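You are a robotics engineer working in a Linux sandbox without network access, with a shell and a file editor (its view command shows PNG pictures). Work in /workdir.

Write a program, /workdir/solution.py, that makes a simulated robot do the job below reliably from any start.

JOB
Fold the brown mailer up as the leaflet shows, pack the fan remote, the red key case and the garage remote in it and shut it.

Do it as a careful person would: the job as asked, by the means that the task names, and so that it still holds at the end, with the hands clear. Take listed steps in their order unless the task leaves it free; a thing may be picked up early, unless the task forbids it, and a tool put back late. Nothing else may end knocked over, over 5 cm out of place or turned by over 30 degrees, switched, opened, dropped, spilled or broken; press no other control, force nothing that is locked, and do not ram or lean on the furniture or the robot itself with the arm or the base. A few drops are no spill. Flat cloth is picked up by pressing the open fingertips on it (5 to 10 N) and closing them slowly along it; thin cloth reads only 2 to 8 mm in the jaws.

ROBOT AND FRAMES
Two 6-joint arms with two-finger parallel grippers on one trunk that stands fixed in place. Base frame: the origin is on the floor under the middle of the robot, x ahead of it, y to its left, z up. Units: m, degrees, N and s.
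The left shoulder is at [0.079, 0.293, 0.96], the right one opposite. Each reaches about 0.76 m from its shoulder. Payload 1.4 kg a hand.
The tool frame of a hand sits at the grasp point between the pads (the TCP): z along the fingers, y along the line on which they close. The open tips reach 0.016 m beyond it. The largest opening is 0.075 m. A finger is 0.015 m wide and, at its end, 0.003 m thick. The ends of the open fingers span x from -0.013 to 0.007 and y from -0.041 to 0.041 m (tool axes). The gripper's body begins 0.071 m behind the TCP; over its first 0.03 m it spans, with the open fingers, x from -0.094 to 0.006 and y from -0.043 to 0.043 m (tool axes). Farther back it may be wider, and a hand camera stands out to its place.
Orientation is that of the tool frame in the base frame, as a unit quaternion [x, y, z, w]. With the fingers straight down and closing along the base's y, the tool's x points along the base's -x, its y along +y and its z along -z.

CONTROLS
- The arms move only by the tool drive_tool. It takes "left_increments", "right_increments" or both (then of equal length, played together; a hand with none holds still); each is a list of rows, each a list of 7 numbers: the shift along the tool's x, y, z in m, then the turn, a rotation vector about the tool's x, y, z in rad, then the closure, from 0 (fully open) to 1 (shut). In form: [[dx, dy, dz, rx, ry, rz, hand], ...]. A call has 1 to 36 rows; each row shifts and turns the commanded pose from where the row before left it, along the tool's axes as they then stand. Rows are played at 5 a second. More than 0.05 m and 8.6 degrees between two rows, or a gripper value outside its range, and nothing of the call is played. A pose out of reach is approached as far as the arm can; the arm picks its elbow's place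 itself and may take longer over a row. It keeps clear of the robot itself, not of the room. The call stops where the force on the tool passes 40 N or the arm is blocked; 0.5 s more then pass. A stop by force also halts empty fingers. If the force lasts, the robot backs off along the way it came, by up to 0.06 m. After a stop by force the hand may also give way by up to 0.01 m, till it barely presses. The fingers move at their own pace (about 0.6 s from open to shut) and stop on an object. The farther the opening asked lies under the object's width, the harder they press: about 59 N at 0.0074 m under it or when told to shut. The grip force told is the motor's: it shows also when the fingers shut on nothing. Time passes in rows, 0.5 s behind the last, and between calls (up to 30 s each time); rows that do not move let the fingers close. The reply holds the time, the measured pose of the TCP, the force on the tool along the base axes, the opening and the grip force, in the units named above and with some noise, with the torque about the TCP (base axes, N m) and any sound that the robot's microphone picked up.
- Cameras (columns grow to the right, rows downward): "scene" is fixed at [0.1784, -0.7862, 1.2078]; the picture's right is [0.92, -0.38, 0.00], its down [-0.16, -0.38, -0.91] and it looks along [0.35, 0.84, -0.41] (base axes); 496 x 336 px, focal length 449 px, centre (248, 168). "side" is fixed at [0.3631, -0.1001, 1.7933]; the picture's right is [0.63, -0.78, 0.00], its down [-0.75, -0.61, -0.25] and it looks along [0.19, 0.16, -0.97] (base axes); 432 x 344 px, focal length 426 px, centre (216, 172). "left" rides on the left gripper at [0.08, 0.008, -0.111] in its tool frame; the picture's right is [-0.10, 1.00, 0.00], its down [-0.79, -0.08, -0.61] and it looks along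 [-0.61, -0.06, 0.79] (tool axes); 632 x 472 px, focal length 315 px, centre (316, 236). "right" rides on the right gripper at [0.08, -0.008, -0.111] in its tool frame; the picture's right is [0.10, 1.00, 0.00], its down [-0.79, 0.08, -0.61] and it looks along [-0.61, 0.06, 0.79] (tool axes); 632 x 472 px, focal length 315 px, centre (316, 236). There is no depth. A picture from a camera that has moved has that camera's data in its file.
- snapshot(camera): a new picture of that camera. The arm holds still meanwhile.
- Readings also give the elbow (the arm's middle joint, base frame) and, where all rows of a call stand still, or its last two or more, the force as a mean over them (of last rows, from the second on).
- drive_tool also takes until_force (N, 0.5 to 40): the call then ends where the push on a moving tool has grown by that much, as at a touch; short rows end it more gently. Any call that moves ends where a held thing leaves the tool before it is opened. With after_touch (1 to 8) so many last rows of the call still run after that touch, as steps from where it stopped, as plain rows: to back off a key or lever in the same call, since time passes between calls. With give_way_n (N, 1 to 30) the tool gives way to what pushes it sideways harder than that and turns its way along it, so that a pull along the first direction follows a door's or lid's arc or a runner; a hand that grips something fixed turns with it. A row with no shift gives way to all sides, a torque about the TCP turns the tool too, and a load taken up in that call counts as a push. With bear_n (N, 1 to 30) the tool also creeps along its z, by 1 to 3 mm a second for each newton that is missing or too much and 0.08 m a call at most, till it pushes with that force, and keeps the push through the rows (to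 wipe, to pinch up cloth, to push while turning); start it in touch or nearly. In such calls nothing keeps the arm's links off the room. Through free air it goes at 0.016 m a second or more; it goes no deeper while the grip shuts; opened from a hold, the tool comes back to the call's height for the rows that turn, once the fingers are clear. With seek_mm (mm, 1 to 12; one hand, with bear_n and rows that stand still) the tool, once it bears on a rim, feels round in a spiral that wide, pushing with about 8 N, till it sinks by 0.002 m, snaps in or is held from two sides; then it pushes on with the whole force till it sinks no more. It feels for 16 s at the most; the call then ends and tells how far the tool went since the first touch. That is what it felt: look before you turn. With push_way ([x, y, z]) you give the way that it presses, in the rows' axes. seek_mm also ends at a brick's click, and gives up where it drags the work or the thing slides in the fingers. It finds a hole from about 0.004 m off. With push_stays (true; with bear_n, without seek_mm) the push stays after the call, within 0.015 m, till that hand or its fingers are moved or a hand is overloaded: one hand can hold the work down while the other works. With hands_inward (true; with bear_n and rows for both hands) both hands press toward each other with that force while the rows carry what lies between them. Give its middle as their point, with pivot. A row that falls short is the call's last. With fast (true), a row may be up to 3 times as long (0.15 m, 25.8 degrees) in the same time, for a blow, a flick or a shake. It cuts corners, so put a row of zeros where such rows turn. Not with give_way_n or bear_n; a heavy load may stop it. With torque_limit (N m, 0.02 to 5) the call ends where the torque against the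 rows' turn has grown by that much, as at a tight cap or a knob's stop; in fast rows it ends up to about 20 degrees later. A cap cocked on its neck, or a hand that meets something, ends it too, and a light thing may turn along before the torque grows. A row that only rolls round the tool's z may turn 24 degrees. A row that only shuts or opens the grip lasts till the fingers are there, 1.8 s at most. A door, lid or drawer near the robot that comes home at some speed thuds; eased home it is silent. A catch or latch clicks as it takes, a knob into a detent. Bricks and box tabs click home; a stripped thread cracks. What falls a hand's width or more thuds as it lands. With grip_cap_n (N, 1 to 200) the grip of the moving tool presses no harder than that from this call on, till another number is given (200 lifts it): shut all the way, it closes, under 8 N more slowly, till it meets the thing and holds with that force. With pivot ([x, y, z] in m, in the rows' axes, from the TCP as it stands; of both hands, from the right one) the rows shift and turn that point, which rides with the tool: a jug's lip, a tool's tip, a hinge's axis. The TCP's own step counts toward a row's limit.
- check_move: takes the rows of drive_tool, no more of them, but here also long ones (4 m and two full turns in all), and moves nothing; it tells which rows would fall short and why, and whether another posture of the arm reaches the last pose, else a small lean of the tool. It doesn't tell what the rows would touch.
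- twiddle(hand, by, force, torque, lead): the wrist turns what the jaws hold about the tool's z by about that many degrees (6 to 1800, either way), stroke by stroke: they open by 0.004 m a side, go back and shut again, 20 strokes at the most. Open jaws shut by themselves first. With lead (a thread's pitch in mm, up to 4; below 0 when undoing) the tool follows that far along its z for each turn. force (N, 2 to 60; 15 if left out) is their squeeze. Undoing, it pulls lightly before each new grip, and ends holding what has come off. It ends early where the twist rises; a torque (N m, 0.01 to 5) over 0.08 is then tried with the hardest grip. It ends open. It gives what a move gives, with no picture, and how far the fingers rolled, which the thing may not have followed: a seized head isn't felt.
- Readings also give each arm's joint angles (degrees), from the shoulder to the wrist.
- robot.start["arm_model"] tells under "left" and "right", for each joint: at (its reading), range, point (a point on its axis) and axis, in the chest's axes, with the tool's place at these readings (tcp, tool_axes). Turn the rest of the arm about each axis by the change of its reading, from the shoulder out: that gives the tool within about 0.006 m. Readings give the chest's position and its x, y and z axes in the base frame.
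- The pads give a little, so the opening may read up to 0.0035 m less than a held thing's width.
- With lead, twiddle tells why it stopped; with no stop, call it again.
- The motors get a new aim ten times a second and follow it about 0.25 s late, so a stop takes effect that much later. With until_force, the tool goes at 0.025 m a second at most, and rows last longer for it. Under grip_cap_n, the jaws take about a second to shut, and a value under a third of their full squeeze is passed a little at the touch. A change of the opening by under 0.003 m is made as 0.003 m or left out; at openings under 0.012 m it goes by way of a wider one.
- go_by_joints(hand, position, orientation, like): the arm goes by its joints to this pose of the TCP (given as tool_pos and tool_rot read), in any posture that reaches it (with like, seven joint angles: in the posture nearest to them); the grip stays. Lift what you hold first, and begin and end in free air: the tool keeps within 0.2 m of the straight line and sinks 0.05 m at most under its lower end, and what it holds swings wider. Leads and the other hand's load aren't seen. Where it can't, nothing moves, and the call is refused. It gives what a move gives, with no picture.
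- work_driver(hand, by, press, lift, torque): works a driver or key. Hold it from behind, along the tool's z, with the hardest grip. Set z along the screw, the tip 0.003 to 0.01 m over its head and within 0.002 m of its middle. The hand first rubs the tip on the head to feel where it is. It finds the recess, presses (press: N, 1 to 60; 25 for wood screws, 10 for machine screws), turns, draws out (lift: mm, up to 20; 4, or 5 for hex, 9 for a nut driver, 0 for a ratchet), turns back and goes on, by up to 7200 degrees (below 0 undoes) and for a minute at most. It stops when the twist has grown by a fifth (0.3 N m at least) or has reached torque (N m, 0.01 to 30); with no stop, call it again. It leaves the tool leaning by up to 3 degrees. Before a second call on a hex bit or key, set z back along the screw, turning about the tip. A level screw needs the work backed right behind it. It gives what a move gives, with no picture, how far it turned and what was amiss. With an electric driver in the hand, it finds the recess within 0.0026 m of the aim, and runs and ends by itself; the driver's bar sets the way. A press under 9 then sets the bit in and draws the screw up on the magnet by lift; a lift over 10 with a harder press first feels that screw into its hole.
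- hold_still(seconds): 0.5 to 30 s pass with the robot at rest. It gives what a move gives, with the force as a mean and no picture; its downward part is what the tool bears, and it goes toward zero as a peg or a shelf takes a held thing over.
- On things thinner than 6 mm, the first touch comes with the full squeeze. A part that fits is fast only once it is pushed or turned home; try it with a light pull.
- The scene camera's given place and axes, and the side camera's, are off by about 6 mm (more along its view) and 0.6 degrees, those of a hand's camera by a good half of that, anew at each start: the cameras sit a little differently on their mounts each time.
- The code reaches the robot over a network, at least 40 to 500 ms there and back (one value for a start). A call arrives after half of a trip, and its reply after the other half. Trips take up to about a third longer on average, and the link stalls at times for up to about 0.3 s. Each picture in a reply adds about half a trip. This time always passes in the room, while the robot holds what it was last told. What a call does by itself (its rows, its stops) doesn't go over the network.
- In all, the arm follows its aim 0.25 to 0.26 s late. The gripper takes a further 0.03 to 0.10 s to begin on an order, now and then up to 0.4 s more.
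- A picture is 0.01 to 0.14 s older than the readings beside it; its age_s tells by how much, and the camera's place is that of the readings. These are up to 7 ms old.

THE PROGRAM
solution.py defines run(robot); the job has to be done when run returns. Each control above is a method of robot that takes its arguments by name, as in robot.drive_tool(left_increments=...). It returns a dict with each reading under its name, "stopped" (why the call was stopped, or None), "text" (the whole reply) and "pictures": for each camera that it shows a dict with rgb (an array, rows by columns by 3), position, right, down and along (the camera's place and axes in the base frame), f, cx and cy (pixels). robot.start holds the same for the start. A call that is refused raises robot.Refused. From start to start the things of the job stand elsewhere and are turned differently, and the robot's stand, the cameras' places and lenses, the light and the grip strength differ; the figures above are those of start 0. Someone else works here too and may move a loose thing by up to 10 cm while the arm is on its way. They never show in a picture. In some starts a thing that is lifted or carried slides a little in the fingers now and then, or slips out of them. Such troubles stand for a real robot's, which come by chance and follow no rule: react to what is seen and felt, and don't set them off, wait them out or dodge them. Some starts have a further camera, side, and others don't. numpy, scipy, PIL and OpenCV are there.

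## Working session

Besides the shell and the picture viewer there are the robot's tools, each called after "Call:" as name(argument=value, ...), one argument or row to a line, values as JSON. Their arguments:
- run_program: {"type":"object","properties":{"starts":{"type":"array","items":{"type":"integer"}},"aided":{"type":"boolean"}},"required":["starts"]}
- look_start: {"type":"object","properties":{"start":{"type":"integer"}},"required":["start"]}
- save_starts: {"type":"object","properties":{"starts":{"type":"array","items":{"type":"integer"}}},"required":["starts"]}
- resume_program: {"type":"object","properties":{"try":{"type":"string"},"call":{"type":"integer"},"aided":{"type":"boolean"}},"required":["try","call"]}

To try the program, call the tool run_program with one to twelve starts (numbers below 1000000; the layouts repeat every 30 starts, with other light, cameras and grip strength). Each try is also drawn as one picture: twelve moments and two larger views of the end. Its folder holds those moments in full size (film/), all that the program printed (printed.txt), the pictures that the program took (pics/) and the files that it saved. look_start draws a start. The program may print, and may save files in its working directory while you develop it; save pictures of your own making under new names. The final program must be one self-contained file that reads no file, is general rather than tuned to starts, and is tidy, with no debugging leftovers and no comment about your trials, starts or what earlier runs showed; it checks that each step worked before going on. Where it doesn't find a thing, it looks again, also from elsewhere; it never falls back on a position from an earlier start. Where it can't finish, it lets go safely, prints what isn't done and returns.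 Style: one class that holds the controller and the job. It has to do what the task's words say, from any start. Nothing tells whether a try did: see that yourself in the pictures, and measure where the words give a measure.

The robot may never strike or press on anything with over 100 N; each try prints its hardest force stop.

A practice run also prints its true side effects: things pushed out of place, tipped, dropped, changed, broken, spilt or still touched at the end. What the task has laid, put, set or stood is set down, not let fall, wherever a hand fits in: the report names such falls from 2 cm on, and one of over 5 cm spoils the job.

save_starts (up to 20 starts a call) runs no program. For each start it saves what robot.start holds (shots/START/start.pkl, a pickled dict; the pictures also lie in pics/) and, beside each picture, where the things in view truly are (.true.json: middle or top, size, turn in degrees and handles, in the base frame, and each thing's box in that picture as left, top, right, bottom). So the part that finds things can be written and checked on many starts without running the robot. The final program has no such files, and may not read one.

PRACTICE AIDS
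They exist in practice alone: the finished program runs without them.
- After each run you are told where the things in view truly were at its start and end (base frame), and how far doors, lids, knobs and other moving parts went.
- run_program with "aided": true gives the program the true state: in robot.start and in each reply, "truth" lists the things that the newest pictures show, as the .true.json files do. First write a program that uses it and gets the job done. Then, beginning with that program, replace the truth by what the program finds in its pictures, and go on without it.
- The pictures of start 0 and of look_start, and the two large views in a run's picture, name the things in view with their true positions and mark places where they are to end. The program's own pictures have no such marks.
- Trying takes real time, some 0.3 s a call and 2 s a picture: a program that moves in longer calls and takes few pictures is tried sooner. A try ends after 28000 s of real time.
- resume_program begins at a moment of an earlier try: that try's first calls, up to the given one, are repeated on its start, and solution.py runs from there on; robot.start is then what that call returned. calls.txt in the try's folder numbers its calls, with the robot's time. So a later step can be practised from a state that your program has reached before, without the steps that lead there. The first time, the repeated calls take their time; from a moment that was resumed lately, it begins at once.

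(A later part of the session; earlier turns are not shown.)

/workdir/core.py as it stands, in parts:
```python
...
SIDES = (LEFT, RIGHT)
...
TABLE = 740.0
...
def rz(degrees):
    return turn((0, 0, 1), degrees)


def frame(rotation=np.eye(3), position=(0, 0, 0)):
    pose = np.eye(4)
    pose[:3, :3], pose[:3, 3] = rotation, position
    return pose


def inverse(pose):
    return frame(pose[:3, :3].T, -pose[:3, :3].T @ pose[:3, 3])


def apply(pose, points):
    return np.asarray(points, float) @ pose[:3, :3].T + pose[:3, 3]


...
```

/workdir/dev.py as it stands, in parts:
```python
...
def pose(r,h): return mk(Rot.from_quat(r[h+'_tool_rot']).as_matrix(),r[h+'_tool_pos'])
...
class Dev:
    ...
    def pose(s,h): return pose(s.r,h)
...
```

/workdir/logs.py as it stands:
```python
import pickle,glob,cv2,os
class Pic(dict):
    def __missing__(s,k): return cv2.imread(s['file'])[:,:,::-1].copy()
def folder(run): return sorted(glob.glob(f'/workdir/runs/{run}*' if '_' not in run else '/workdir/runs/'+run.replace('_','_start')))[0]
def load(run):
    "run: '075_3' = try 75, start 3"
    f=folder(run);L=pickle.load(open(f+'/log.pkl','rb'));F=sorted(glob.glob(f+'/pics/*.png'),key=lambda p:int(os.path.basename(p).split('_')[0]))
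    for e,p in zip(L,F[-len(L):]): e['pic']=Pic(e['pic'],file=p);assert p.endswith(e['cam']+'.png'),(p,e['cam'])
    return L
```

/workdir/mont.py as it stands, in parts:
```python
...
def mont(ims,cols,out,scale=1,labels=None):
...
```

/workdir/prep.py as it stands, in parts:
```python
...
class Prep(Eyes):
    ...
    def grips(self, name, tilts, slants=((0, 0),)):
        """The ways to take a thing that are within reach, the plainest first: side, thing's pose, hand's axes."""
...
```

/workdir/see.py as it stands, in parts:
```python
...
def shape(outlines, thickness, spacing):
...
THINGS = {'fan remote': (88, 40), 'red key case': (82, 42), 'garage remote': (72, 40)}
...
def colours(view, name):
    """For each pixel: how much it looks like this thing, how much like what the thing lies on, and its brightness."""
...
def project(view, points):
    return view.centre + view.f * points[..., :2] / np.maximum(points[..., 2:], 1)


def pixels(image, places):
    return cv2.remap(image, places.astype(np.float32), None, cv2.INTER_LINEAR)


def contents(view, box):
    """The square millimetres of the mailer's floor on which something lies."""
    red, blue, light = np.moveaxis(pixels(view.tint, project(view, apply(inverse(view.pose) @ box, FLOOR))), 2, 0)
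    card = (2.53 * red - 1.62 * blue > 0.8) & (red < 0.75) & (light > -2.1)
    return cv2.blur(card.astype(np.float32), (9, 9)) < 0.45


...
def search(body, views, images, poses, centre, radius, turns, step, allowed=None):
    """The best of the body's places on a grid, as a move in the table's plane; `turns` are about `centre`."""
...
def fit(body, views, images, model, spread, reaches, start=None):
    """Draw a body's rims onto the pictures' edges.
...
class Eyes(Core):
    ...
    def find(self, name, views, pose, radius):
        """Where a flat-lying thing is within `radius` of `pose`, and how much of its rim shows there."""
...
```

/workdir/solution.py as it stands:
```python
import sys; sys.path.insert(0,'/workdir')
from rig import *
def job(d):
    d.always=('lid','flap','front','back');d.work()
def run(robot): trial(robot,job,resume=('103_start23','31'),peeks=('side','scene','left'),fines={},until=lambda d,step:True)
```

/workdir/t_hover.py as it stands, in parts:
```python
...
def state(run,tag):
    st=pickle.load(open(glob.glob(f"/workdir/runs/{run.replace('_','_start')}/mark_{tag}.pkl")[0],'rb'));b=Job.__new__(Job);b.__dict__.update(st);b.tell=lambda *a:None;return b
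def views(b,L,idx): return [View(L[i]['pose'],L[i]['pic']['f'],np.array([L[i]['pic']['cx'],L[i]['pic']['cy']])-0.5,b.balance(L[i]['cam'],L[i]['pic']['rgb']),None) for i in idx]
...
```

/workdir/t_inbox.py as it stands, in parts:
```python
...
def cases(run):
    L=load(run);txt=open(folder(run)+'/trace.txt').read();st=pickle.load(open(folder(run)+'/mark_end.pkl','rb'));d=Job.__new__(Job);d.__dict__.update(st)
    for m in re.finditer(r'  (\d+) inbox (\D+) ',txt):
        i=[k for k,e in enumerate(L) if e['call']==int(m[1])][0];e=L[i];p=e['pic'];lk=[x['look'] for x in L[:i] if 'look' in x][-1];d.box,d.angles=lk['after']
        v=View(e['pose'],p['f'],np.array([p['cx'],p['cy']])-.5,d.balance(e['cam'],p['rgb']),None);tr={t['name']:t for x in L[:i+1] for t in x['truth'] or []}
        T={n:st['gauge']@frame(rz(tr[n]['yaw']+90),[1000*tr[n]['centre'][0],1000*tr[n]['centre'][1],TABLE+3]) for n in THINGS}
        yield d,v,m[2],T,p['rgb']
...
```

Call:
resume_program(
  try="103_start23",
  call=765,
  aided=true,
)

```text
start 23: the program ran to its end; ended at 1357 s after 38 calls; force stops 0; side effects: none; picture: runs/104_start23/film.png
truly, at the start (base frame, m): brown mailer middle [0.328, -0.022, 0.741], turned -85.0 degrees; fan remote middle [0.474, 0.376, 0.748], turned -97.0 degrees; brown mailer inside top [0.332, -0.021, 0.743], turned -85.0 degrees; red key case middle [0.285, -0.339, 0.748], turned -145.0 degrees; garage remote middle [0.281, 0.281, 0.748], turned 52.0 degrees; brown mailer front wall middle [0.238, -0.03, 0.741], turned to 0.0 degrees (shut 90.0, open 0.0); brown mailer left inner wall middle [0.311, 0.172, 0.741], turned to 0.0 degrees (shut 90.0, open 0.0); brown mailer right front ear middle [0.249, -0.145, 0.741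], turned to -0.0 degrees (shut 90.0, open 0.0); brown mailer left wall top middle [0.314, 0.138, 0.741], turned to 0.0 degrees (shut 90.0, open 0.0); brown mailer right outer wall middle [0.339, -0.146, 0.741], turned to -0.0 degrees (shut 90.0, open 0.0); brown mailer left outer wall middle [0.317, 0.103, 0.741], turned to -0.0 degrees (shut 90.0, open 0.0); brown mailer right wall top middle [0.342, -0.181, 0.741], turned to 0.0 degrees (shut 90.0, open 0.0); brown mailer left back ear middle [0.406, 0.102, 0.741], turned to 0.0 degrees (shut 90.0, open 0.0); brown mailer left front ear middle [0.229, 0.086, 0.741], turned to -0.0 degrees (shut 90.0, open 0.0); brown mailer right inner wall middle [0.345, -0.215, 0.741], turned to 0.0 degrees (shut 90.0, open 0.0); brown mailer back wall middle [0.418, -0.014, 0.741], turned to -0.0 degrees (shut 90.0, open 0.0)
truly, at the end (base frame, m): brown mailer middle [0.42, -0.011, 0.741], turned -93.0 degrees; brown mailer right wall top middle [0.415, -0.101, 0.805], turned to 90.2 degrees (shut 90.0, open 0.0); brown mailer left wall top middle [0.426, 0.079, 0.805], turned to 88.6 degrees (shut 90.0, open 0.0); brown mailer left front ear middle [0.393, 0.081, 0.772], turned to 89.5 degrees (shut 90.0, open 0.0); brown mailer right outer wall middle [0.414, -0.105, 0.773], turned to 89.6 degrees (shut 90.0, open 0.0); brown mailer right lid wing middle [0.416, -0.094, 0.779], turned to 89.1 degrees (shut 90.0, open 0.0); brown mailer right inner wall middle [0.415, -0.098, 0.773], turned to 89.1 degrees (shut 90.0, open 0.0); brown mailer left outer wall middle [0.426, 0.082, 0.773], turned to 89.6 degrees (shut 90.0, open 0.0); brown mailer left inner wall middle [0.425, 0.075, 0.774], turned to 90.8 degrees (shut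 90.0, open 0.0); brown mailer left lid wing middle [0.426, 0.07, 0.779], turned to 91.6 degrees (shut 90.0, open 0.0); brown mailer lid middle [0.42, -0.011, 0.802], turned to 91.1 degrees (shut 90.0, open 0.0); brown mailer front wall middle [0.361, -0.008, 0.773], turned to 89.2 degrees (shut 90.0, open 0.0); brown mailer tuck flap middle [0.364, -0.008, 0.772], turned to 88.5 degrees (shut 90.0, open 0.0); pod dome middle [0.41, -0.48, 0.756], turned -90.0 degrees; brown mailer back wall middle [0.478, -0.015, 0.773], turned to 91.2 degrees (shut 90.0, open 0.0); pod dome middle [0.482, -0.48, 0.756], turned -90.0 degrees
truly, parts that move: brown mailer front wall turns from 90 (shut) to 0 (open) degrees: 0 at the start, 0 to 104.6 on the way, 89.2 at the end; brown mailer left inner wall turns from 90 (shut) to 0 (open) degrees: 0 at the start, 0 to 136.3 on the way, 90.8 at the end; brown mailer right front ear turns from 90 (shut) to 0 (open) degrees: -0 at the start, -0 to 162.9 on the way, 89.5 at the end; brown mailer left wall top turns from 90 (shut) to 0 (open) degrees: 0 at the start, -1.3 to 94.2 on the way, 88.6 at the end; brown mailer right outer wall turns from 90 (shut) to 0 (open) degrees: -0 at the start, -0.6 to 96.2 on the way, 89.6 at the end; brown mailer left outer wall turns from 90 (shut) to 0 (open) degrees: -0 at the start, -0.3 to 95.7 on the way, 89.6 at the end; brown mailer right wall top turns from 90 (shut) to 0 (open) degrees: 0 at the start, -1.1 to 94.2 on the way, 90.2 at the end; brown mailer left back ear turns from 90 (shut) to 0 (open) degrees: 0 at the start, 0 to 155.3 on the way, 89.5 at the end
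until drag:3 lift_back:3 lift_front:2 roll_side-1:2 packgar:2 crease_flap:2 shut_lid:2 | last [('shut_lid',)]
```

```bash
cd /workdir && cp old/c15b/solution_run102.py solution.py; cut -c1-200 runs/104_start23/trace.txt; ls runs/103_start23/film; cat zoom.py mont.py | cut -c1-200
```

```text
== 32 shut_lid call 765 t 0 real 0
  771 . lid 12 push 0.9 w 25.2
  772 . lid 24 push 1.8 w 25.4
  773 . lid 36 push 1.7 w 25.4
  774 . lid 48 push 1.4 w 26.0
  778 . [2] lid 58 push 1.4 w 27.3:  LID60.2 TF104.4 FW89.7 d[3. 3.] 0 tilt 0
  782 . [5] lid 66 push 1.6 w 30.9:  LID66.7 TF104.5 FW90.0 d[7. 5.] 0 tilt 0
  786 . [8] lid 72 push 1.6 w 30.9:  LID73.4 TF102.2 FW90.0 d[7. 5.] 0 tilt 0
  790 . [11] lid 72 push 1.5 w 30.9:  LID73.4 TF102.1 FW90.0 d[7. 5.] 0 tilt 0
  796 . [14] pressed r tip[-65 -14 60] e[-3 -8 -9] r[-2 1 -1] F[ 0 1 16] w50.2 g0 other[-1 2 -0]:  LID91.1 TF88.5 FW89.2 d[4. 4.] 0 tilt 0
  802 [17] t1353 q305 [413.  -9.] -3 *LID91 *TF88(+44) LW92 RW89(-3) | err [ 0.6 -1.1] -0.2
== end call 803 t 1357.4 real 58
00_0s.png
01_176s.png
02_390s.png
03_610s.png
04_783s.png
05_887s.png
06_1066s.png
07_1198s.png
08_1308s.png
09_1386s.png
10_1433s.png
11_1508s.png
"zoom.py 075_3 '[idx]' cols half_mm '[dx,dy,dz]' ; half 0 = whole pictures"
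import sys,cv2,numpy as np
from mont import mont
from logs import load
L=load(sys.argv[1]);idx=list(eval(sys.argv[2],{'N':len(L)}));cols=int(sys.argv[3]);half=float(sys.argv[4])/1000 if len(sys.argv)>4 else 0.15
off=np.array(eval(sys.argv[5]))/1000 if len(sys.argv)>5 else np.array([0,0,0.05]);ims=[]
for i in idx:
    p=L[i]['pic'];c=[t['centre'] for e in L[:i+1] for t in e['truth'] or [] if t['name']=='brown mailer']
    if half==0: im=cv2.resize(p['rgb'],(440,330),interpolation=cv2.INTER_AREA)
    else:
        X=np.array([*c[-1][:2],0.74])+off-np.array(p['position']);d=X@p['along'];u=np.array([X@p['right'],X@p['down']])/d*p['f']+[p['cx'],p['cy']];r=half/d*p['f']
        k=400/(2*r);im=cv2.warpAffine(p['rgb'],np.array([[k,0,200-k*u[0]],[0,k,165-k*u[1]]]),(400,330),flags=cv2.INTER_CUBIC)
    if L[i]['cam'] in('left','right'): im=im[::-1,::-1]
    ims.append((255*(im/255.)**0.7).astype(np.uint8))
mont(ims,cols,'v/a.png',1,[f"{i} {L[i]['cam']}" for i in idx])
import sys,pickle,numpy as np,cv2
def mont(ims,cols,out,scale=1,labels=None):
    h=max(i.shape[0] for i in ims);w=max(i.shape[1] for i in ims)
    rows=(len(ims)+cols-1)//cols;W=np.zeros((rows*h,cols*w,3),np.uint8)
    for k,i in enumerate(ims):
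        i=np.ascontiguousarray(i).copy()
        if labels: cv2.putText(i,str(labels[k]),(4,16),0,0.5,(255,255,0),1,cv2.LINE_AA)
        W[k//cols*h:k//cols*h+i.shape[0],k%cols*w:k%cols*w+i.shape[1]]=i
    if scale!=1: W=cv2.resize(W,None,fx=scale,fy=scale,interpolation=cv2.INTER_CUBIC if scale>1 else cv2.INTER_AREA)
    cv2.imwrite(out,W[:,:,::-1])
if __name__=='__main__':
    import glob
    run=glob.glob(f'runs/{int(sys.argv[1]):03d}_*')[0];L=pickle.load(open(run+'/log.pkl','rb'))
    idx=eval(sys.argv[2],{'N':len(L),'L':L}) if len(sys.argv)>2 else range(len(L));idx=list(idx)
    cols=int(sys.argv[3]) if len(sys.argv)>3 else 3;sc=float(sys.argv[4]) if len(sys.argv)>4 else 1
    ims=[L[i]['pic']['rgb'][::-1,::-1] if L[i]['cam'] in('left','right') else L[i]['pic']['rgb'] for i in idx]
    mont(ims,cols,'v/a.png',sc,[f"{i} {L[i]['cam']} {L[i]['tag']}" for i in idx])
```

```bash
cd /workdir && for f in runs/101_start*/trace.txt; do echo "${f:5:11} $(grep -h 'lid 24' $f | head -1 | sed 's/.*push/p/') | $(grep -h 'lid 48' $f | head -1| sed 's/.*push/p/') | $(grep -h 'lid 58' $f | head -1| sed 's/.*push/p/; s/tilt.*//') | $(grep -h 'lid 66' $f | head -1| sed 's/.*push/p/; s/tilt.*//')"; done; for f in runs/103_start*/trace.txt; do echo "${f:5:11} $(grep -h ' lid [0-9]' $f | head -8 | sed 's/.*push//' | tr '\n' '|')"; done; python zoom.py 104_23 '[2,3,4,5,6,7]' 3 110 '[0,0,70]'
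```

```text
101_start14  |  |  | 
101_start16 p 1.8 w 24.5 | p 1.6 w 26.5 | p 1.1 w 27.2: LID62 TF120  d[ 1. -0.] 0  | p 0.6 w 28.0: LID71 TF118  d[ 3. -0.] 0 
101_start19 p 2.0 w 24.9 | p 1.5 w 27.6 | p 1.4 w 27.4: LID61 TF114  d[2. 1.] 0  | p 1.1 w 28.1: LID69 TF111  d[3. 1.] 0 
101_start21 p 2.2 w 25.3 | p 2.0 w 26.5 | p 1.9 w 27.2: LID61 TF111  d[-0.  1.] -0  | p 1.6 w 28.6: LID70 TF103  d[2. 1.] -0 
101_start23 p 1.9 w 27.3 | p 1.3 w 25.8 | p 1.0 w 29.0: LID63 TF104  d[3. 2.] -0  | p 1.1 w 29.0: LID68 TF104  d[6. 3.] -0 
101_start24 p 2.1 w 25.0 | p 1.9 w 26.0 | p 1.5 w 29.9: LID64 TF108  d[3. 0.] 1  | p 1.3 w 28.9: LID71 TF120  d[6. 0.] 1 
101_start25 p 2.1 w 24.6 | p 2.1 w 26.2 | p 1.8 w 26.9: LID62 TF105  d[ 2. -1.] 0  | p 1.8 w 27.7: LID68 TF109  d[ 5. -2.] 0 
101_start26 p 2.3 w 25.5 | p 1.8 w 26.6 | p 1.2 w 27.4: LID66 TF120  d[3. 1.] 1  | p 0.9 w 28.3: LID71 TF119  d[6. 1.] 1 
101_start27  |  |  | 
101_start28 p 2.0 w 26.4 | p 1.9 w 26.6 | p 1.5 w 27.1: LID63 TF108  d[2. 0.] -1  | p 1.3 w 31.0: LID69 TF105  d[5. 0.] -1 
101_start29 p 2.0 w 24.6 | p 1.6 w 28.0 | p 1.4 w 28.2: LID62 TF108  d[2. 1.] -1  | p 1.2 w 28.2: LID69 TF105  d[3. 1.] -1 
101_start8/ p 1.9 w 25.1 | p 1.7 w 26.3 | p 1.4 w 29.8: LID61 TF108  d[2. 1.] -0  | p 1.4 w 27.9: LID68 TF107  d[5. 1.] -0 
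103_start0/ 
103_start15  0.9 w 24.9| 2.0 w 24.9| 2.4 w 25.2| 1.8 w 27.8| 1.4 w 27.8| 1.2 w 28.2| 1.1 w 28.6| 0.9 w 28.6|
103_start19  1.0 w 24.5| 2.2 w 24.9| 2.2 w 24.9| 2.1 w 26.4| 1.7 w 27.2| 1.5 w 28.3| 1.5 w 28.9| 1.3 w 28.9|
103_start23  1.5 w 25.0| 3.1 w 25.2| 1.5 w 25.0| 1.1 w 27.9| 0.8 w 27.9| 0.7 w 27.9| 0.8 w 31.1| 0.6 w 31.1|
103_start26  1.0 w 25.5| 2.0 w 25.8| 1.7 w 25.8| 1.3 w 25.8| 1.2 w 29.4| 1.2 w 29.7| 1.0 w 29.7| 0.7 w 29.7|
103_start29  0.9 w 25.3| 1.9 w 25.3| 1.9 w 25.4| 1.6 w 27.7| 1.4 w 27.8| 1.4 w 27.8| 1.4 w 30.2| 1.2 w 30.2|
103_start6/  0.9 w 25.5| 2.0 w 25.3| 2.1 w 25.5| 1.6 w 26.2| 1.5 w 28.6| 1.2 w 28.8| 1.2 w 28.8| 0.9 w 28.8|
103_start9/  0.9 w 24.6| 2.1 w 24.9| 2.1 w 24.9| 1.7 w 26.4| 1.5 w 27.0| 1.2 w 28.8| 1.1 w 28.5| 0.7 w 28.5|
```

View /workdir/v/a.png

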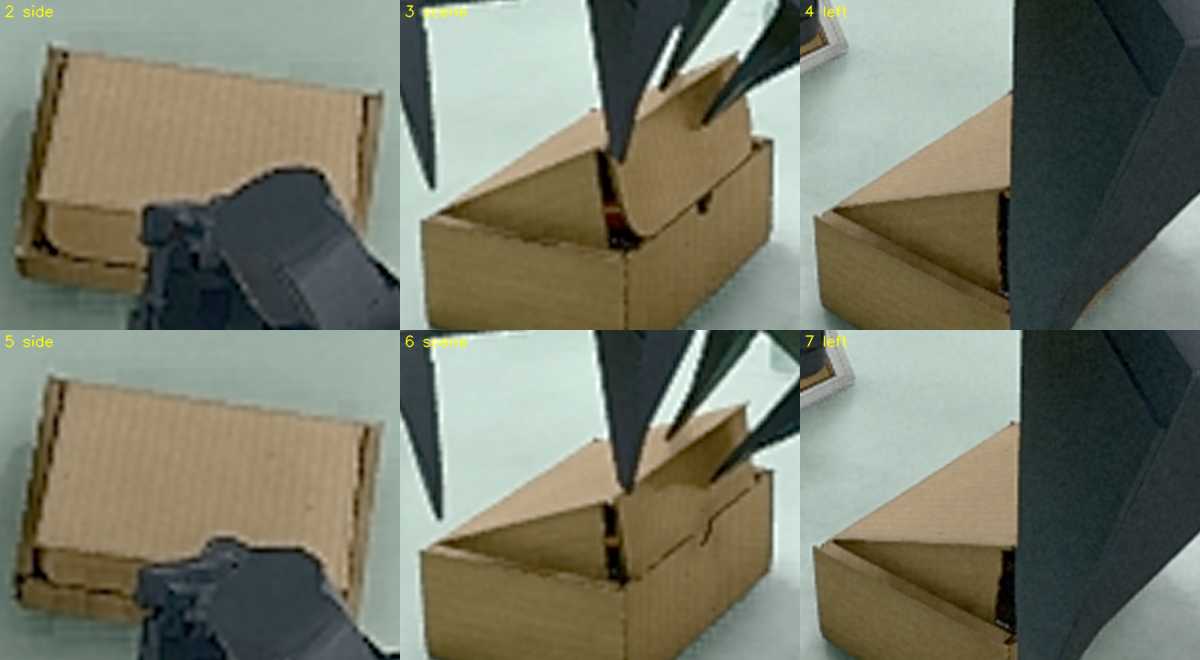

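```bash
cd /workdir && cat t_inbox.py t_hover.py logs.py | cut -c1-240; python - <<'E'
from logs import load
L=load('103_15')
for i,e in enumerate(L):
    if 470<e['call']<532: print(i,e['cam'],e['call'],[(t['name'][:7],[round(1000*v) for v in t['centre']],t['yaw']) for t in e['truth'] if t['name'] in('brown mailer','red key case','fan remote')])
E
```

```text
from rig import *
from logs import load,folder
import re
def cases(run):
    L=load(run);txt=open(folder(run)+'/trace.txt').read();st=pickle.load(open(folder(run)+'/mark_end.pkl','rb'));d=Job.__new__(Job);d.__dict__.update(st)
    for m in re.finditer(r'  (\d+) inbox (\D+) ',txt):
        i=[k for k,e in enumerate(L) if e['call']==int(m[1])][0];e=L[i];p=e['pic'];lk=[x['look'] for x in L[:i] if 'look' in x][-1];d.box,d.angles=lk['after']
        v=View(e['pose'],p['f'],np.array([p['cx'],p['cy']])-.5,d.balance(e['cam'],p['rgb']),None);tr={t['name']:t for x in L[:i+1] for t in x['truth'] or []}
        T={n:st['gauge']@frame(rz(tr[n]['yaw']+90),[1000*tr[n]['centre'][0],1000*tr[n]['centre'][1],TABLE+3]) for n in THINGS}
        yield d,v,m[2],T,p['rgb']
if __name__=='__main__':
  np.set_printoptions(precision=2)
  for run in sys.argv[1:]:
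    for k,(d,v,name,T,rgb) in enumerate(cases(run)):
        if k>2: break
        f=contents(v,d.box);print(run,name[:3],f.sum(),f[:45].sum(),''.join('.#'[int(v)] for v in f[:45].mean(0)[::3]>.3),on_map(d.bare,np.array([737,200,0])))
import sys,pickle,glob
from rig import *
from logs import load
def state(run,tag):
    st=pickle.load(open(glob.glob(f"/workdir/runs/{run.replace('_','_start')}/mark_{tag}.pkl")[0],'rb'));b=Job.__new__(Job);b.__dict__.update(st);b.tell=lambda *a:None;return b
def views(b,L,idx): return [View(L[i]['pose'],L[i]['pic']['f'],np.array([L[i]['pic']['cx'],L[i]['pic']['cy']])-0.5,b.balance(L[i]['cam'],L[i]['pic']['rgb']),None) for i in idx]
if __name__=='__main__':
    b=state('097_22','21');L=load('097_22');V=views(b,L,[215,216,217]);n='garage remote'
    for sel in ([0],[1],[2],[0,2],[0,1,2]):
        p,f=b.find(n,[V[i] for i in sel],b.things[n],120);print(sel,p[:2,3],heading_of(p).round(1),round(f))
import pickle,glob,cv2,os
class Pic(dict):
    def __missing__(s,k): return cv2.imread(s['file'])[:,:,::-1].copy()
def folder(run): return sorted(glob.glob(f'/workdir/runs/{run}*' if '_' not in run else '/workdir/runs/'+run.replace('_','_start')))[0]
def load(run):
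    "run: '075_3' = try 75, start 3"
    f=folder(run);L=pickle.load(open(f+'/log.pkl','rb'));F=sorted(glob.glob(f+'/pics/*.png'),key=lambda p:int(os.path.basename(p).split('_')[0]))
    for e,p in zip(L,F[-len(L):]): e['pic']=Pic(e['pic'],file=p);assert p.endswith(e['cam']+'.png'),(p,e['cam'])
    return L
153 left 471 [('brown m', [393, -36, 741], -90.0), ('fan rem', [393, 12, 751], -91.0), ('red key', [420, -401, 748], 1.0)]
154 right 472 [('brown m', [393, -36, 741], -90.0), ('fan rem', [393, 12, 751], -91.0), ('red key', [420, -401, 748], 1.0)]
155 right 475 [('brown m', [393, -36, 741], -90.0), ('fan rem', [393, 12, 751], -91.0), ('red key', [420, -401, 748], 1.0)]
156 right 478 [('brown m', [393, -36, 741], -90.0), ('fan rem', [393, 12, 751], -91.0), ('red key', [420, -401, 748], 1.0)]
157 scene 495 [('brown m', [406, -38, 741], -85.0), ('fan rem', [402, 10, 751], -87.0), ('red key', [395, -84, 751], -88.0)]
158 left 496 [('brown m', [406, -38, 741], -85.0), ('fan rem', [402, 10, 751], -87.0), ('red key', [395, -84, 751], -88.0)]
159 right 497 [('brown m', [406, -38, 741], -85.0), ('fan rem', [402, 10, 751], -87.0), ('red key', [395, -84, 751], -88.0)]
160 right 500 [('brown m', [406, -38, 741], -85.0), ('fan rem', [402, 10, 751], -87.0), ('red key', [395, -84, 751], -88.0)]
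161 left 503 [('brown m', [406, -38, 741], -85.0), ('fan rem', [402, 10, 751], -87.0), ('red key', [395, -84, 751], -88.0)]
162 scene 525 [('brown m', [406, -38, 741], -85.0), ('fan rem', [402, 13, 751], -87.0), ('red key', [395, -89, 751], -89.0)]
163 left 526 [('brown m', [406, -38, 741], -85.0), ('fan rem', [402, 13, 751], -87.0), ('red key', [395, -89, 751], -89.0)]
164 right 527 [('brown m', [406, -38, 741], -85.0), ('fan rem', [402, 13, 751], -87.0), ('red key', [395, -89, 751], -89.0)]
165 right 530 [('brown m', [406, -38, 741], -85.0), ('fan rem', [402, 13, 751], -87.0), ('red key', [395, -89, 751], -89.0)]
```

```bash
cd /workdir && python zoom.py 103_15 '[155,160,165]' 3 105 '[0,0,18]'; python - <<'E'
import glob,pickle,numpy as np
from core import *
for f in sorted(glob.glob('runs/10[013]_start*/log.pkl')):
    L=pickle.load(open(f,'rb'));tr={}
    for e in L:
        if any(t['name']=='brown mailer lid' and t['now']>20 for t in e['truth'] or []): break
        tr.update({t['name']:t for t in e['truth'] or []})
        got={t['name'] for t in e['truth'] or []}
        if {'brown mailer','fan remote','red key case','garage remote'}<=got: last=dict(tr)
    B=last['brown mailer'];T=inverse(frame(rz(B['yaw']+90),1000*np.array(B['centre'])));o=''
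    for n,(l,w) in (('fan remote',(88,40)),('red key case',(82,42)),('garage remote',(72,40))):
        p=apply(T,1000*np.array(last[n]['centre']));a=(last[n]['yaw']-B['yaw']+90)%180-90;o+=f' | front {p[0]-l/2:.0f} y {p[1]:.0f} z{p[2]:.0f} a{a:.0f}'
    if abs(p[1])<80: print(f[5:16],o)
E
```

```text
100_start10  | front -35 y 56 z10 a1 | front -31 y -54 z10 a0 | front -24 y 5 z10 a-2
100_start11  | front -34 y 60 z10 a-4 | front -33 y -53 z10 a1 | front -26 y 11 z10 a0
100_start17  | front -33 y 62 z10 a-2 | front -33 y -53 z10 a1 | front -29 y 10 z10 a0
100_start18  | front -34 y 57 z10 a0 | front -35 y -51 z10 a1 | front -32 y 7 z10 a0
100_start20  | front -33 y 60 z10 a-3 | front -37 y -53 z10 a0 | front -24 y 10 z10 a-1
100_start4/  | front -37 y 60 z10 a-2 | front -31 y -52 z10 a1 | front -26 y 10 z10 a-1
100_start6/  | front -34 y 58 z10 a-3 | front -38 y -52 z10 a1 | front -26 y 7 z10 a0
100_start7/  | front -36 y 55 z10 a-3 | front -35 y -51 z10 a0 | front -23 y 5 z10 a0
101_start16  | front -37 y 54 z10 a-3 | front -28 y -52 z10 a1 | front -26 y 5 z10 a-2
101_start19  | front -39 y 52 z10 a-1 | front -37 y -50 z10 a0 | front -30 y 3 z10 a-2
101_start21  | front -37 y 53 z10 a-4 | front -33 y -49 z10 a0 | front -22 y 4 z10 a-2
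101_start23  | front -36 y 55 z10 a-2 | front -47 y -51 z10 a-1 | front -28 y 5 z10 a0
101_start24  | front -39 y 55 z10 a-1 | front -34 y -49 z10 a1 | front -30 y 5 z10 a-1
101_start25  | front -35 y 53 z10 a-1 | front -32 y -50 z10 a1 | front -26 y 3 z10 a-1
101_start26  | front -34 y 59 z10 a-5 | front -33 y -47 z10 a1 | front -25 y 7 z10 a0
101_start28  | front -37 y 55 z10 a-3 | front -32 y -49 z10 a1 | front -27 y 5 z10 a1
101_start29  | front -37 y 51 z10 a-1 | front -30 y -49 z10 a1 | front -31 y 2 z10 a0
101_start8/  | front -33 y 55 z10 a-2 | front -35 y -50 z10 a1 | front -23 y 5 z10 a0
103_start15  | front -43 y 50 z10 a-2 | front -55 y -51 z10 a-4 | front -21 y 0 z10 a-1
103_start19  | front -40 y 49 z10 a0 | front -41 y -43 z10 a-1 | front -18 y 0 z10 a-1
103_start23  | front -43 y 50 z10 a0 | front -42 y -51 z10 a-1 | front -24 y 2 z10 a-2
103_start26  | front -41 y 57 z10 a-4 | front -42 y -48 z10 a0 | front -33 y 7 z10 a0
103_start29  | front -47 y 52 z10 a-1 | front -36 y -51 z10 a2 | front -33 y 0 z10 a-1
103_start6/  | front -40 y 52 z10 a0 | front -39 y -57 z10 a-3 | front -31 y 2 z10 a-2
103_start9/  | front -42 y 53 z10 a0 | front -41 y -49 z10 a0 | front -26 y 3 z10 a0
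```

View /workdir/v/a.png

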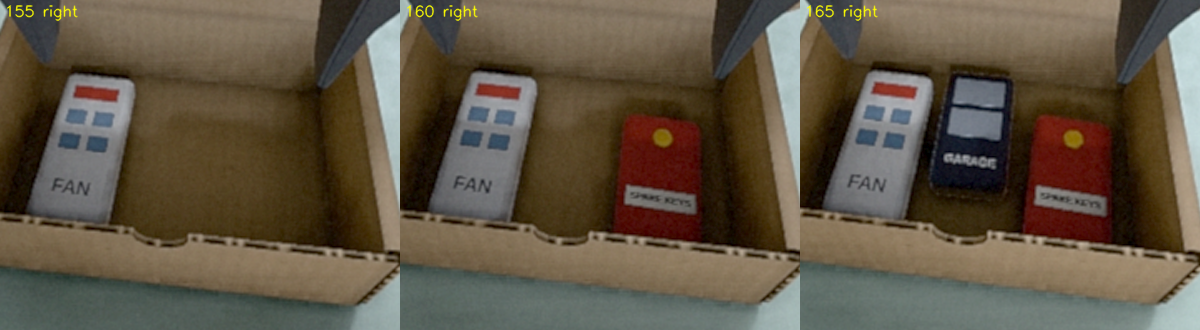

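```bash
cd /workdir && ls old; for r in 101 103; do for f in runs/${r}_start*/trace.txt; do echo "${f:5:11} $(awk '/== .* pack/{p=1} p' $f | grep -h 'hover\|inbox' | sed -E 's/ *[0-9]+ (h|i)[a-z]+ (...).*err (\[[^]]*\]).*/\1\2\3/; s/ +/ /g' | tr '\n' ' ')"; done; done | cut -c1-200; diff <(sed -n '/def pack(/,/def inside/p' old/c15a/job.py) <(sed -n '/def pack(/,/def inside/p' old/c15b/job.py) | cut -c1-170 | head -30
```

```text
bench_v2.py
c11
c12a
c13a
c14a
c15a
c15b
c16a
col.py
core_v2.py
core_v3.py
dev.py
dev2.py
dev3.py
front_exp.py
job_v3.py
prep_v1.py
see_v1.py
101_start14 
101_start16 hred[-3.7 -2.2] ired[-3.2 2.2] hfan[-0.1 1.3] ifan[-1. -7.9] hgar[2.2 2.1] igar[-1.6 -7.3] 
101_start19 hred[-2.2 -1.4] ired[ 0.9 -1.2] hred[-1.2 -2.9] ired[4.4 3.1] hfan[2. 0.5] ifan[ 3.7 -2.9] hgar[-1.4 2. ] igar[ 1.5 -4. ] 
101_start21 hred[ 1.9 -2.4] ired[4.1 1.8] hfan[-3.2 -0.5] ifan[ 3.7 -3.2] hgar[-4.2 5.5] igar[-2.9 -4.4] 
101_start23 hred[-2. 4.] ired[6.7 3.3] hfan[-2.4 1.3] ifan[ 2.5 -5.4] hgar[-1.8 2.7] igar[-1.1 -1. ] hgar[-0.1 2.1] igar[ 1.5 -5.4] 
101_start24 hred[-4.5 -2.2] ired[1.6 2.6] hfan[ 1.7 -2.7] ifan[ 4.2 -3.5] hgar[-1. 2.5] igar[ 2. -4.3] 
101_start25 hred[-1.7 -0.5] ired[0.7 2.8] hfan[ 0.2 -1.5] ifan[3.6 0.2] hfan[-2.6 0.2] ifan[-0.7 -3. ] hgar[-0.4 5.6] igar[-2. -1.8] 
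101_start26 hred[ 2.6 -5.4] ired[4.5 0.2] hred[-3.7 -2.5] ired[-69.5 68.8] hred[-3.5 -2.8] ired[0.6 0.1] hfan[-1.1 2.4] ifan[ 1. -5.3] hgar[2.6 0.5] igar[-2.4 -6.5] 
101_start27 hred[ 0.5 -1.8] ired[3.9 3.1] hfan[-2.5 1.5] ifan[-1.9 -2.8] hgar[-3.8 2.8] igar[2.8 1.7] 
101_start28 hred[-1.7 -1.8] ired[ 77.3 -22.7] hred[-2.1 -1.7] ired[-0.5 3.7] hfan[2.7 2.3] ifan[ 1.9 -2.9] hgar[-1.3 3. ] igar[-0.3 -4.7] 
101_start29 hred[ 1.9 -2.9] ired[10. 1.] hred[-1.8 -3.8] ired[-1.1 0.2] hfan[5.7 7.1] ifan[5.7 7.1] hfan[10.9 10.9] ifan[54.9 11.4] hfan[5.7 4.3] ifan[5.1 0.8] hfan[-2.9 2.4] ifan[4.1 0.3] hfan[-2.4 2
101_start8/ hred[ 0.3 -1.2] ired[3.7 4. ] hfan[-2.4 2.3] ifan[-0.5 -4.2] hgar[-3.7 3.3] igar[-3.7 -5.4] 
103_start0/ 
103_start15 hfan[4.3 3. ] ifan[7.5 1.1] hred[-0.6 0.9] ired[ 5.9 -1.1] hgar[-0.4 3.4] igar[-5.6 -2.4] 
103_start19 hfan[3. 2.] ifan[5. 2.] hred[-1. -3.3] ired[ 5.7 -1.7] hred[ 2.7 -3.3] ired[ 5.5 -2.9] hgar[-0.2 7.4] igar[-9.7 3.4] 
103_start23 hfan[3.6 0.2] ifan[ 6.6 -0.8] hred[0.9 0.6] ired[11.1 -3.7] hgar[-1.2 2. ] igar[-1.9 0.3] hgar[0.1 1.5] igar[-2.1 0.2] 
103_start26 hfan[ 5.8 -0.3] ifan[6.7 0.9] hred[ 0.8 -4.1] ired[ 9.1 -1.1] hgar[-1.8 -4.1] igar[3.3 0. ] hgar[-1.5 0.1] igar[-72.2 -24. ] hgar[-0.4 1.9] igar[ 6.4 -6.6] 
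103_start29 hfan[4.7 5.7] ifan[11.5 1.3] hred[ 3.4 -3.2] ired[ 4.8 -0.7] hgar[-0.9 3.1] igar[5.2 0.2] 
103_start6/ hfan[ 4.6 -0.1] ifan[4.6 0.4] hred[2.9 0.7] ired[7.4 0.6] hgar[-0.5 2.6] igar[ 4.2 -0.5] 
103_start9/ hfan[ 3.4 -2.8] ifan[5.6 0. ] hred[ 3.3 -2.8] ired[-91.6 11.6] hred[ 6.2 -2.9] ired[10. -0.9] hgar[-3.7 2.7] igar[-2.1 -3. ] 
15c15
<         middle, back = (self.at((x, y, z + 5 + abs(lean) / 3), rx(lean) @ hand) for x in (1, 9))
---
>         middle, back = (self.at((x, y - 3.5 * side, z + 5 + abs(lean) / 3), rx(lean) @ hand) for x in (1, 9))
```

```bash
cd /workdir && cat > t_hv3.py <<'E'
from t_hover import *
from logs import folder
import re
for r in sys.argv[1:]:
  E={}
  for f in sorted(glob.glob(f'runs/{r}_start*')):
    run=f[5:].replace('start','');L=load(run);b=state(run,'end');b.open_table=np.ones(GRID.shape[:2],bool)
    for m in re.finditer(r'  (\d+) hover (\D+) (\d+)',open(f+'/trace.txt').read()):
        i=[k for k,e in enumerate(L) if e['call']==int(m[1])][0];t=[t for t in L[i]['truth'] if t['name']==m[2]]
        if not t or int(m[3])<20: continue
        T=b.gauge@frame(rz(t[0]['yaw']+90),[1000*t[0]['centre'][0],1000*t[0]['centre'][1],TABLE]);V=views(b,L,[i])
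        p,q=b.find(m[2],V,T,27);a=V[0].pose[:3,2].copy();a[2]=0;a/=np.linalg.norm(a)
        if q>20: E.setdefault(m[2],[]).append(((p[:3,3]-T[:3,3])@a,V[0].pose[2,3]-TABLE,np.degrees(np.arcsin(-V[0].pose[2,2]))))
  for n,v in E.items(): print(r,n,len(v),np.mean(v,0),np.std(v,0))
E
python t_hv3.py 100 101 103
```

```text
100 red key case 11 [  1.2 143.1  26.1] [ 2.8 21.3 11.5]
100 fan remote 13 [  3.3 133.3  21.7] [ 1.9 16.2  6.2]
100 garage remote 11 [ -2.2 136.6  22.4] [2.1 1.9 0.1]
101 fan remote 18 [  6.2 133.7  20.9] [ 5.4 14.2  5.2]
101 garage remote 18 [ -1.5 141.8  24.9] [ 2.1 15.1  7.1]
101 red key case 22 [  0.9 139.4  23.8] [ 2.6 12.1  5.5]
103 fan remote 9 [  5.  135.9  22.3] [ 2.5 11.7  4.8]
103 red key case 10 [  2.1 144.8  25.2] [ 2.5 13.2  6.2]
103 garage remote 12 [ -2.8 137.   23.4] [ 2.2 22.4 10.2]
```

```bash
cd /workdir && cat > t_g.py <<'E'
from t_hover import *
import re
b=state('103_15','21');print([round(np.degrees(np.arccos(-g[2][2,2]))) for g in b.grips('red key case',PACKING_TILTS)])
R=[]
for f in sorted(glob.glob('runs/10[013]_start*')+glob.glob('runs/097_start*')):
    run=f[5:].replace('start','');b=state(run,'end');m=re.search(r'edge (\S+) far (\S+) best (\S+)',open(f+'/trace.txt').read())
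    if not m or getattr(b,'gauge',None) is None: continue
    g=apply(b.gauge,(350,-15,TABLE))[0]-350;e=float(m[1])-g;t=min((200,245,295,340),key=lambda v:abs(v-e))
    mt=np.mean([apply(b.mount[h],b.chain[h]['points'][0])[0]-b.chain[h]['points'][0][0] for h in SIDES]);R.append((g,mt,e-t,t))
R=np.array(R);print(R[np.argsort(R[:,0])].T.round().astype(int));print(np.polyfit(R[:,1],R[:,0],1),np.std(R[:,0]),np.std(R[:,0]-R[:,1]))
E
python t_g.py
cat > t_in2.py <<'E'
import see
from t_inbox import *
see.FLOOR=F=np.dstack([*np.meshgrid(np.arange(-38,58),np.arange(-86,87),indexing='ij'),np.full((96,173),18)])
E=[];ims=[]
for f in sorted(glob.glob('runs/10[013]_start*')):
    run=f[5:].replace('start','');C=list((d.box.copy(),v,n,T) for d,v,n,T,_ in cases(run))
    if not C: continue
    box,v,n,T=C[-1];m=contents(v,box);o='';ims.append(np.dstack([m[::-1,::-1]*200+30]*3).astype(np.uint8))
    for n,(l,w) in THINGS.items():
        x,y,_=apply(inverse(box),T[n][:3,3])
        if abs(y)>75: continue
        lane=m[:,np.abs(F[0,:,1]-np.clip(y,-49,49))<12].mean(1)>0.5;back=F[lane,0,0].max();o+=f' {back-(x+l/2):4.0f}'
        if abs(y)>30: row=m[20:60].mean(0)>.5;o+=f'/{(np.sign(y)*F[0,row,1]).max()-abs(y)-w/2:3.0f}'
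    print(run,o)
from mont import mont
mont([cv2.copyMakeBorder(i,2,2,2,2,0,value=(255,0,0)) for i in ims],7,'v/a.png')
E
python t_in2.py
```

```text
[22]
[[-24 -11 -11 -10  -7  -7  -7  -6  -6  -5  -4  -4  -3  -3  -3  -2  -2  -2  -1  -1   0   0   1   1   1   1   2   2   2   2   2   3   4   4   5   5  10  14]
 [-21  -2  -6  -8  -1  -3 -19  -9  -4  -9   1 -16 -14  -7  -3  -1  -1 -11   7   6   3  -4   3  -1  -1   3   8   3   4   7   9   9   3   3   6  10  13   3]
 [  4   6   1   0  -8   7   2   1   1   0   4   4  -7  -7  -7  -3  -8  -8  -4   1  -5   0   9  -6  -6   9   8   3   3   3   8   2  -4 -19  -5   0  10  -4]
 [340 245 245 295 295 245 200 245 295 200 200 200 340 295 295 245 245 200 295 200 295 200 295 295 295 295 295 245 245 245 245 245 295 295 340 245 245 340]]
[ 0.6 -0.9] 6.354669485125122 5.59749107444295
100_10     0/ 10    7/ 13    5
100_11    -3/  5    8/ 12    5
100_17    -1/ -1    4/  9    7
100_18    -3/  9    2/  9    7
100_20    -1/  6    3/  8    1
100_4    -1/  6    1/ 14    4
100_6    -2/  8    6/ 13    6
100_7    -1/ 11    3/ 11    3
101_16    -1/ 11   -1/ 11    3
101_19     0/  8    3/ 10    5
101_21     5/ 12    7/ 16    9
101_23     5/ 10   16/  8   13
101_24    -1/ 12    2/ 11    4
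101_25    -3/ 14    1/ 10    1
101_26    -1/  8    3/ 18    5
101_27    -4/ 16   -0/ 10
101_28    -1/ 12   -0/ 11    5
101_29     0/ 15    2/ 15    7
101_8    -2/ 11   10/ 12    8
103_15     3/ 15    4/ 15    1
103_19     1/ 13    4/ 16    2
103_23    12/ 13   12/  7   10
103_26     9/  9   12/ 12   15
103_29     4/ 16    6/ 10    7
103_6     4/ 16    5/  8    6
103_9     3/ 14    7/ 16    5
```

View /workdir/v/a.png

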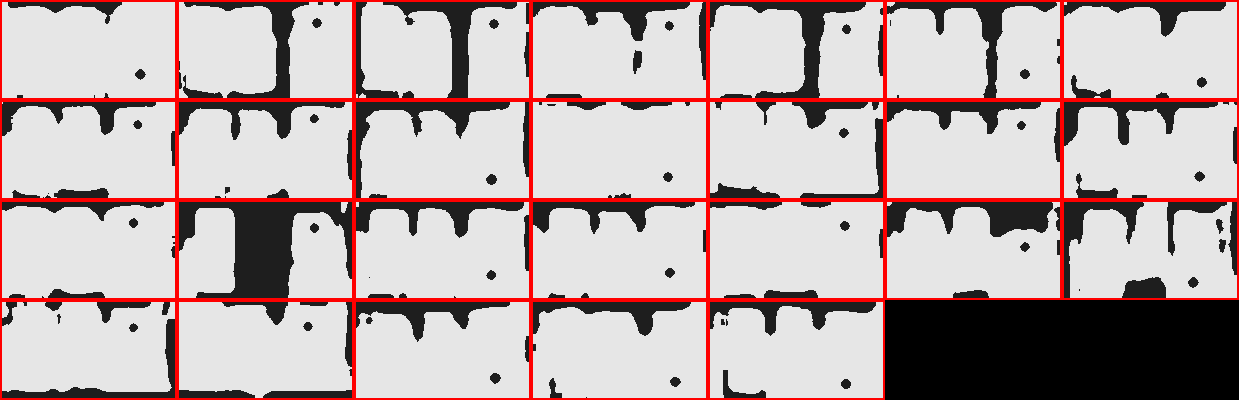

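```bash
cd /workdir && cat > t_in2.py <<'E'
import see
from t_inbox import *
F=np.dstack([*np.meshgrid(np.arange(-38,58),np.arange(-86,87),indexing='ij'),np.full((96,173),18)])
E=[];ims=[]
def lie(v,box,name):
    own=pixels(colours(v,name),project(v,apply(inverse(v.pose)@box,F)))[...,0]
    l,w=THINGS[name];fit=cv2.blur(own-0.5,(w,l),borderType=cv2.BORDER_CONSTANT)[18:]
    return F[18:][np.unravel_index(fit.argmax(),fit.shape)],fit.max(),own
for f in sorted(glob.glob('runs/10[013]_start*')):
    run=f[5:].replace('start','');C=list((d.box.copy(),v,n,T) for d,v,n,T,_ in cases(run))
    if not C: continue
    box,v,n,T=C[-1];o='';O=[]
    for n,(l,w) in THINGS.items():
        x,y,_=apply(inverse(box),T[n][:3,3]);p,q,own=lie(v,box,n);O.append(own)
        o+=f' | {p[0]-x:3.0f} {p[1]-y:3.0f} {q:.2f}'
    print(run,o);ims.append((np.dstack([O[1],O[0],O[2]])[::-1,::-1]*255).astype(np.uint8))
from mont import mont
mont([cv2.copyMakeBorder(i,2,2,2,2,0,value=(255,255,255)) for i in ims],7,'v/a.png')
E
python t_in2.py
```

```text
100_10  |  48 -142 -0.13 |   0   1 0.37 |  -1   3 0.43
100_11  |  46  25 -0.13 |  -1   2 0.34 |   0   5 0.37
100_17  |  46  -1 -0.06 |  -1   2 0.35 |   2   4 0.38
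100_18  | -31   1 -0.09 |  -1   2 0.37 |  -0   3 0.40
100_20  |  47   1 -0.07 |  -0   3 0.36 |  -1   4 0.46
100_4  |  50  -2 -0.09 |  -4   1 0.36 |  -2   3 0.39
100_6  |  47 -144 -0.13 |   2   2 0.36 |  -1   4 0.41
100_7  |  48  31 -0.12 |  -2   2 0.38 |  -1   5 0.43
101_16  |  50  31 -0.12 |  -3   2 0.36 |  -1   5 0.35
101_19  |  51  -1 0.07 |  -1   2 0.33 |  -0   3 0.31
101_21  |  53 -140 -0.13 |   1   2 0.38 | -15  51 0.45
101_23  |  49  30 -0.12 |   4   4 0.26 |   5   6 0.38
101_24  |  52   2 -0.04 |  -2   3 0.38 |  -1   5 0.41
101_25  |  46   2 -0.02 |  -4   3 0.23 |  -1   5 0.20
101_26  |  48  28 -0.11 |  -3   3 0.36 |  -0   4 0.44
101_27  |  46   1 0.07 | -25 -35 -0.12 | -79 -416 0.05
101_28  |  50   1 0.03 |  -3   2 0.38 |   7  49 0.36
101_29  |  50   0 -0.02 |  -1   2 0.35 |   1   3 0.41
101_8  |  46  31 -0.12 |  -2   3 0.35 |   0   4 0.43
103_15  |  56  -1 -0.11 |  -1   1 0.24 |  -1   2 0.38
103_19  |  51   1 0.07 |   1   3 0.33 |  -4  49 0.29
103_23  |  56  33 -0.12 |   7   6 0.28 |   6   6 0.38
103_26  |  53  29 -0.11 |   7   6 0.29 |   7   6 0.42
103_29  |  55   1 -0.05 |  -1   2 0.36 |   0   4 0.41
103_6  |  54 -136 -0.13 |   1   0 0.35 |  -1   4 0.40
103_9  |  53 -138 -0.13 |   3  -0 0.28 |   1   4 0.12
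```

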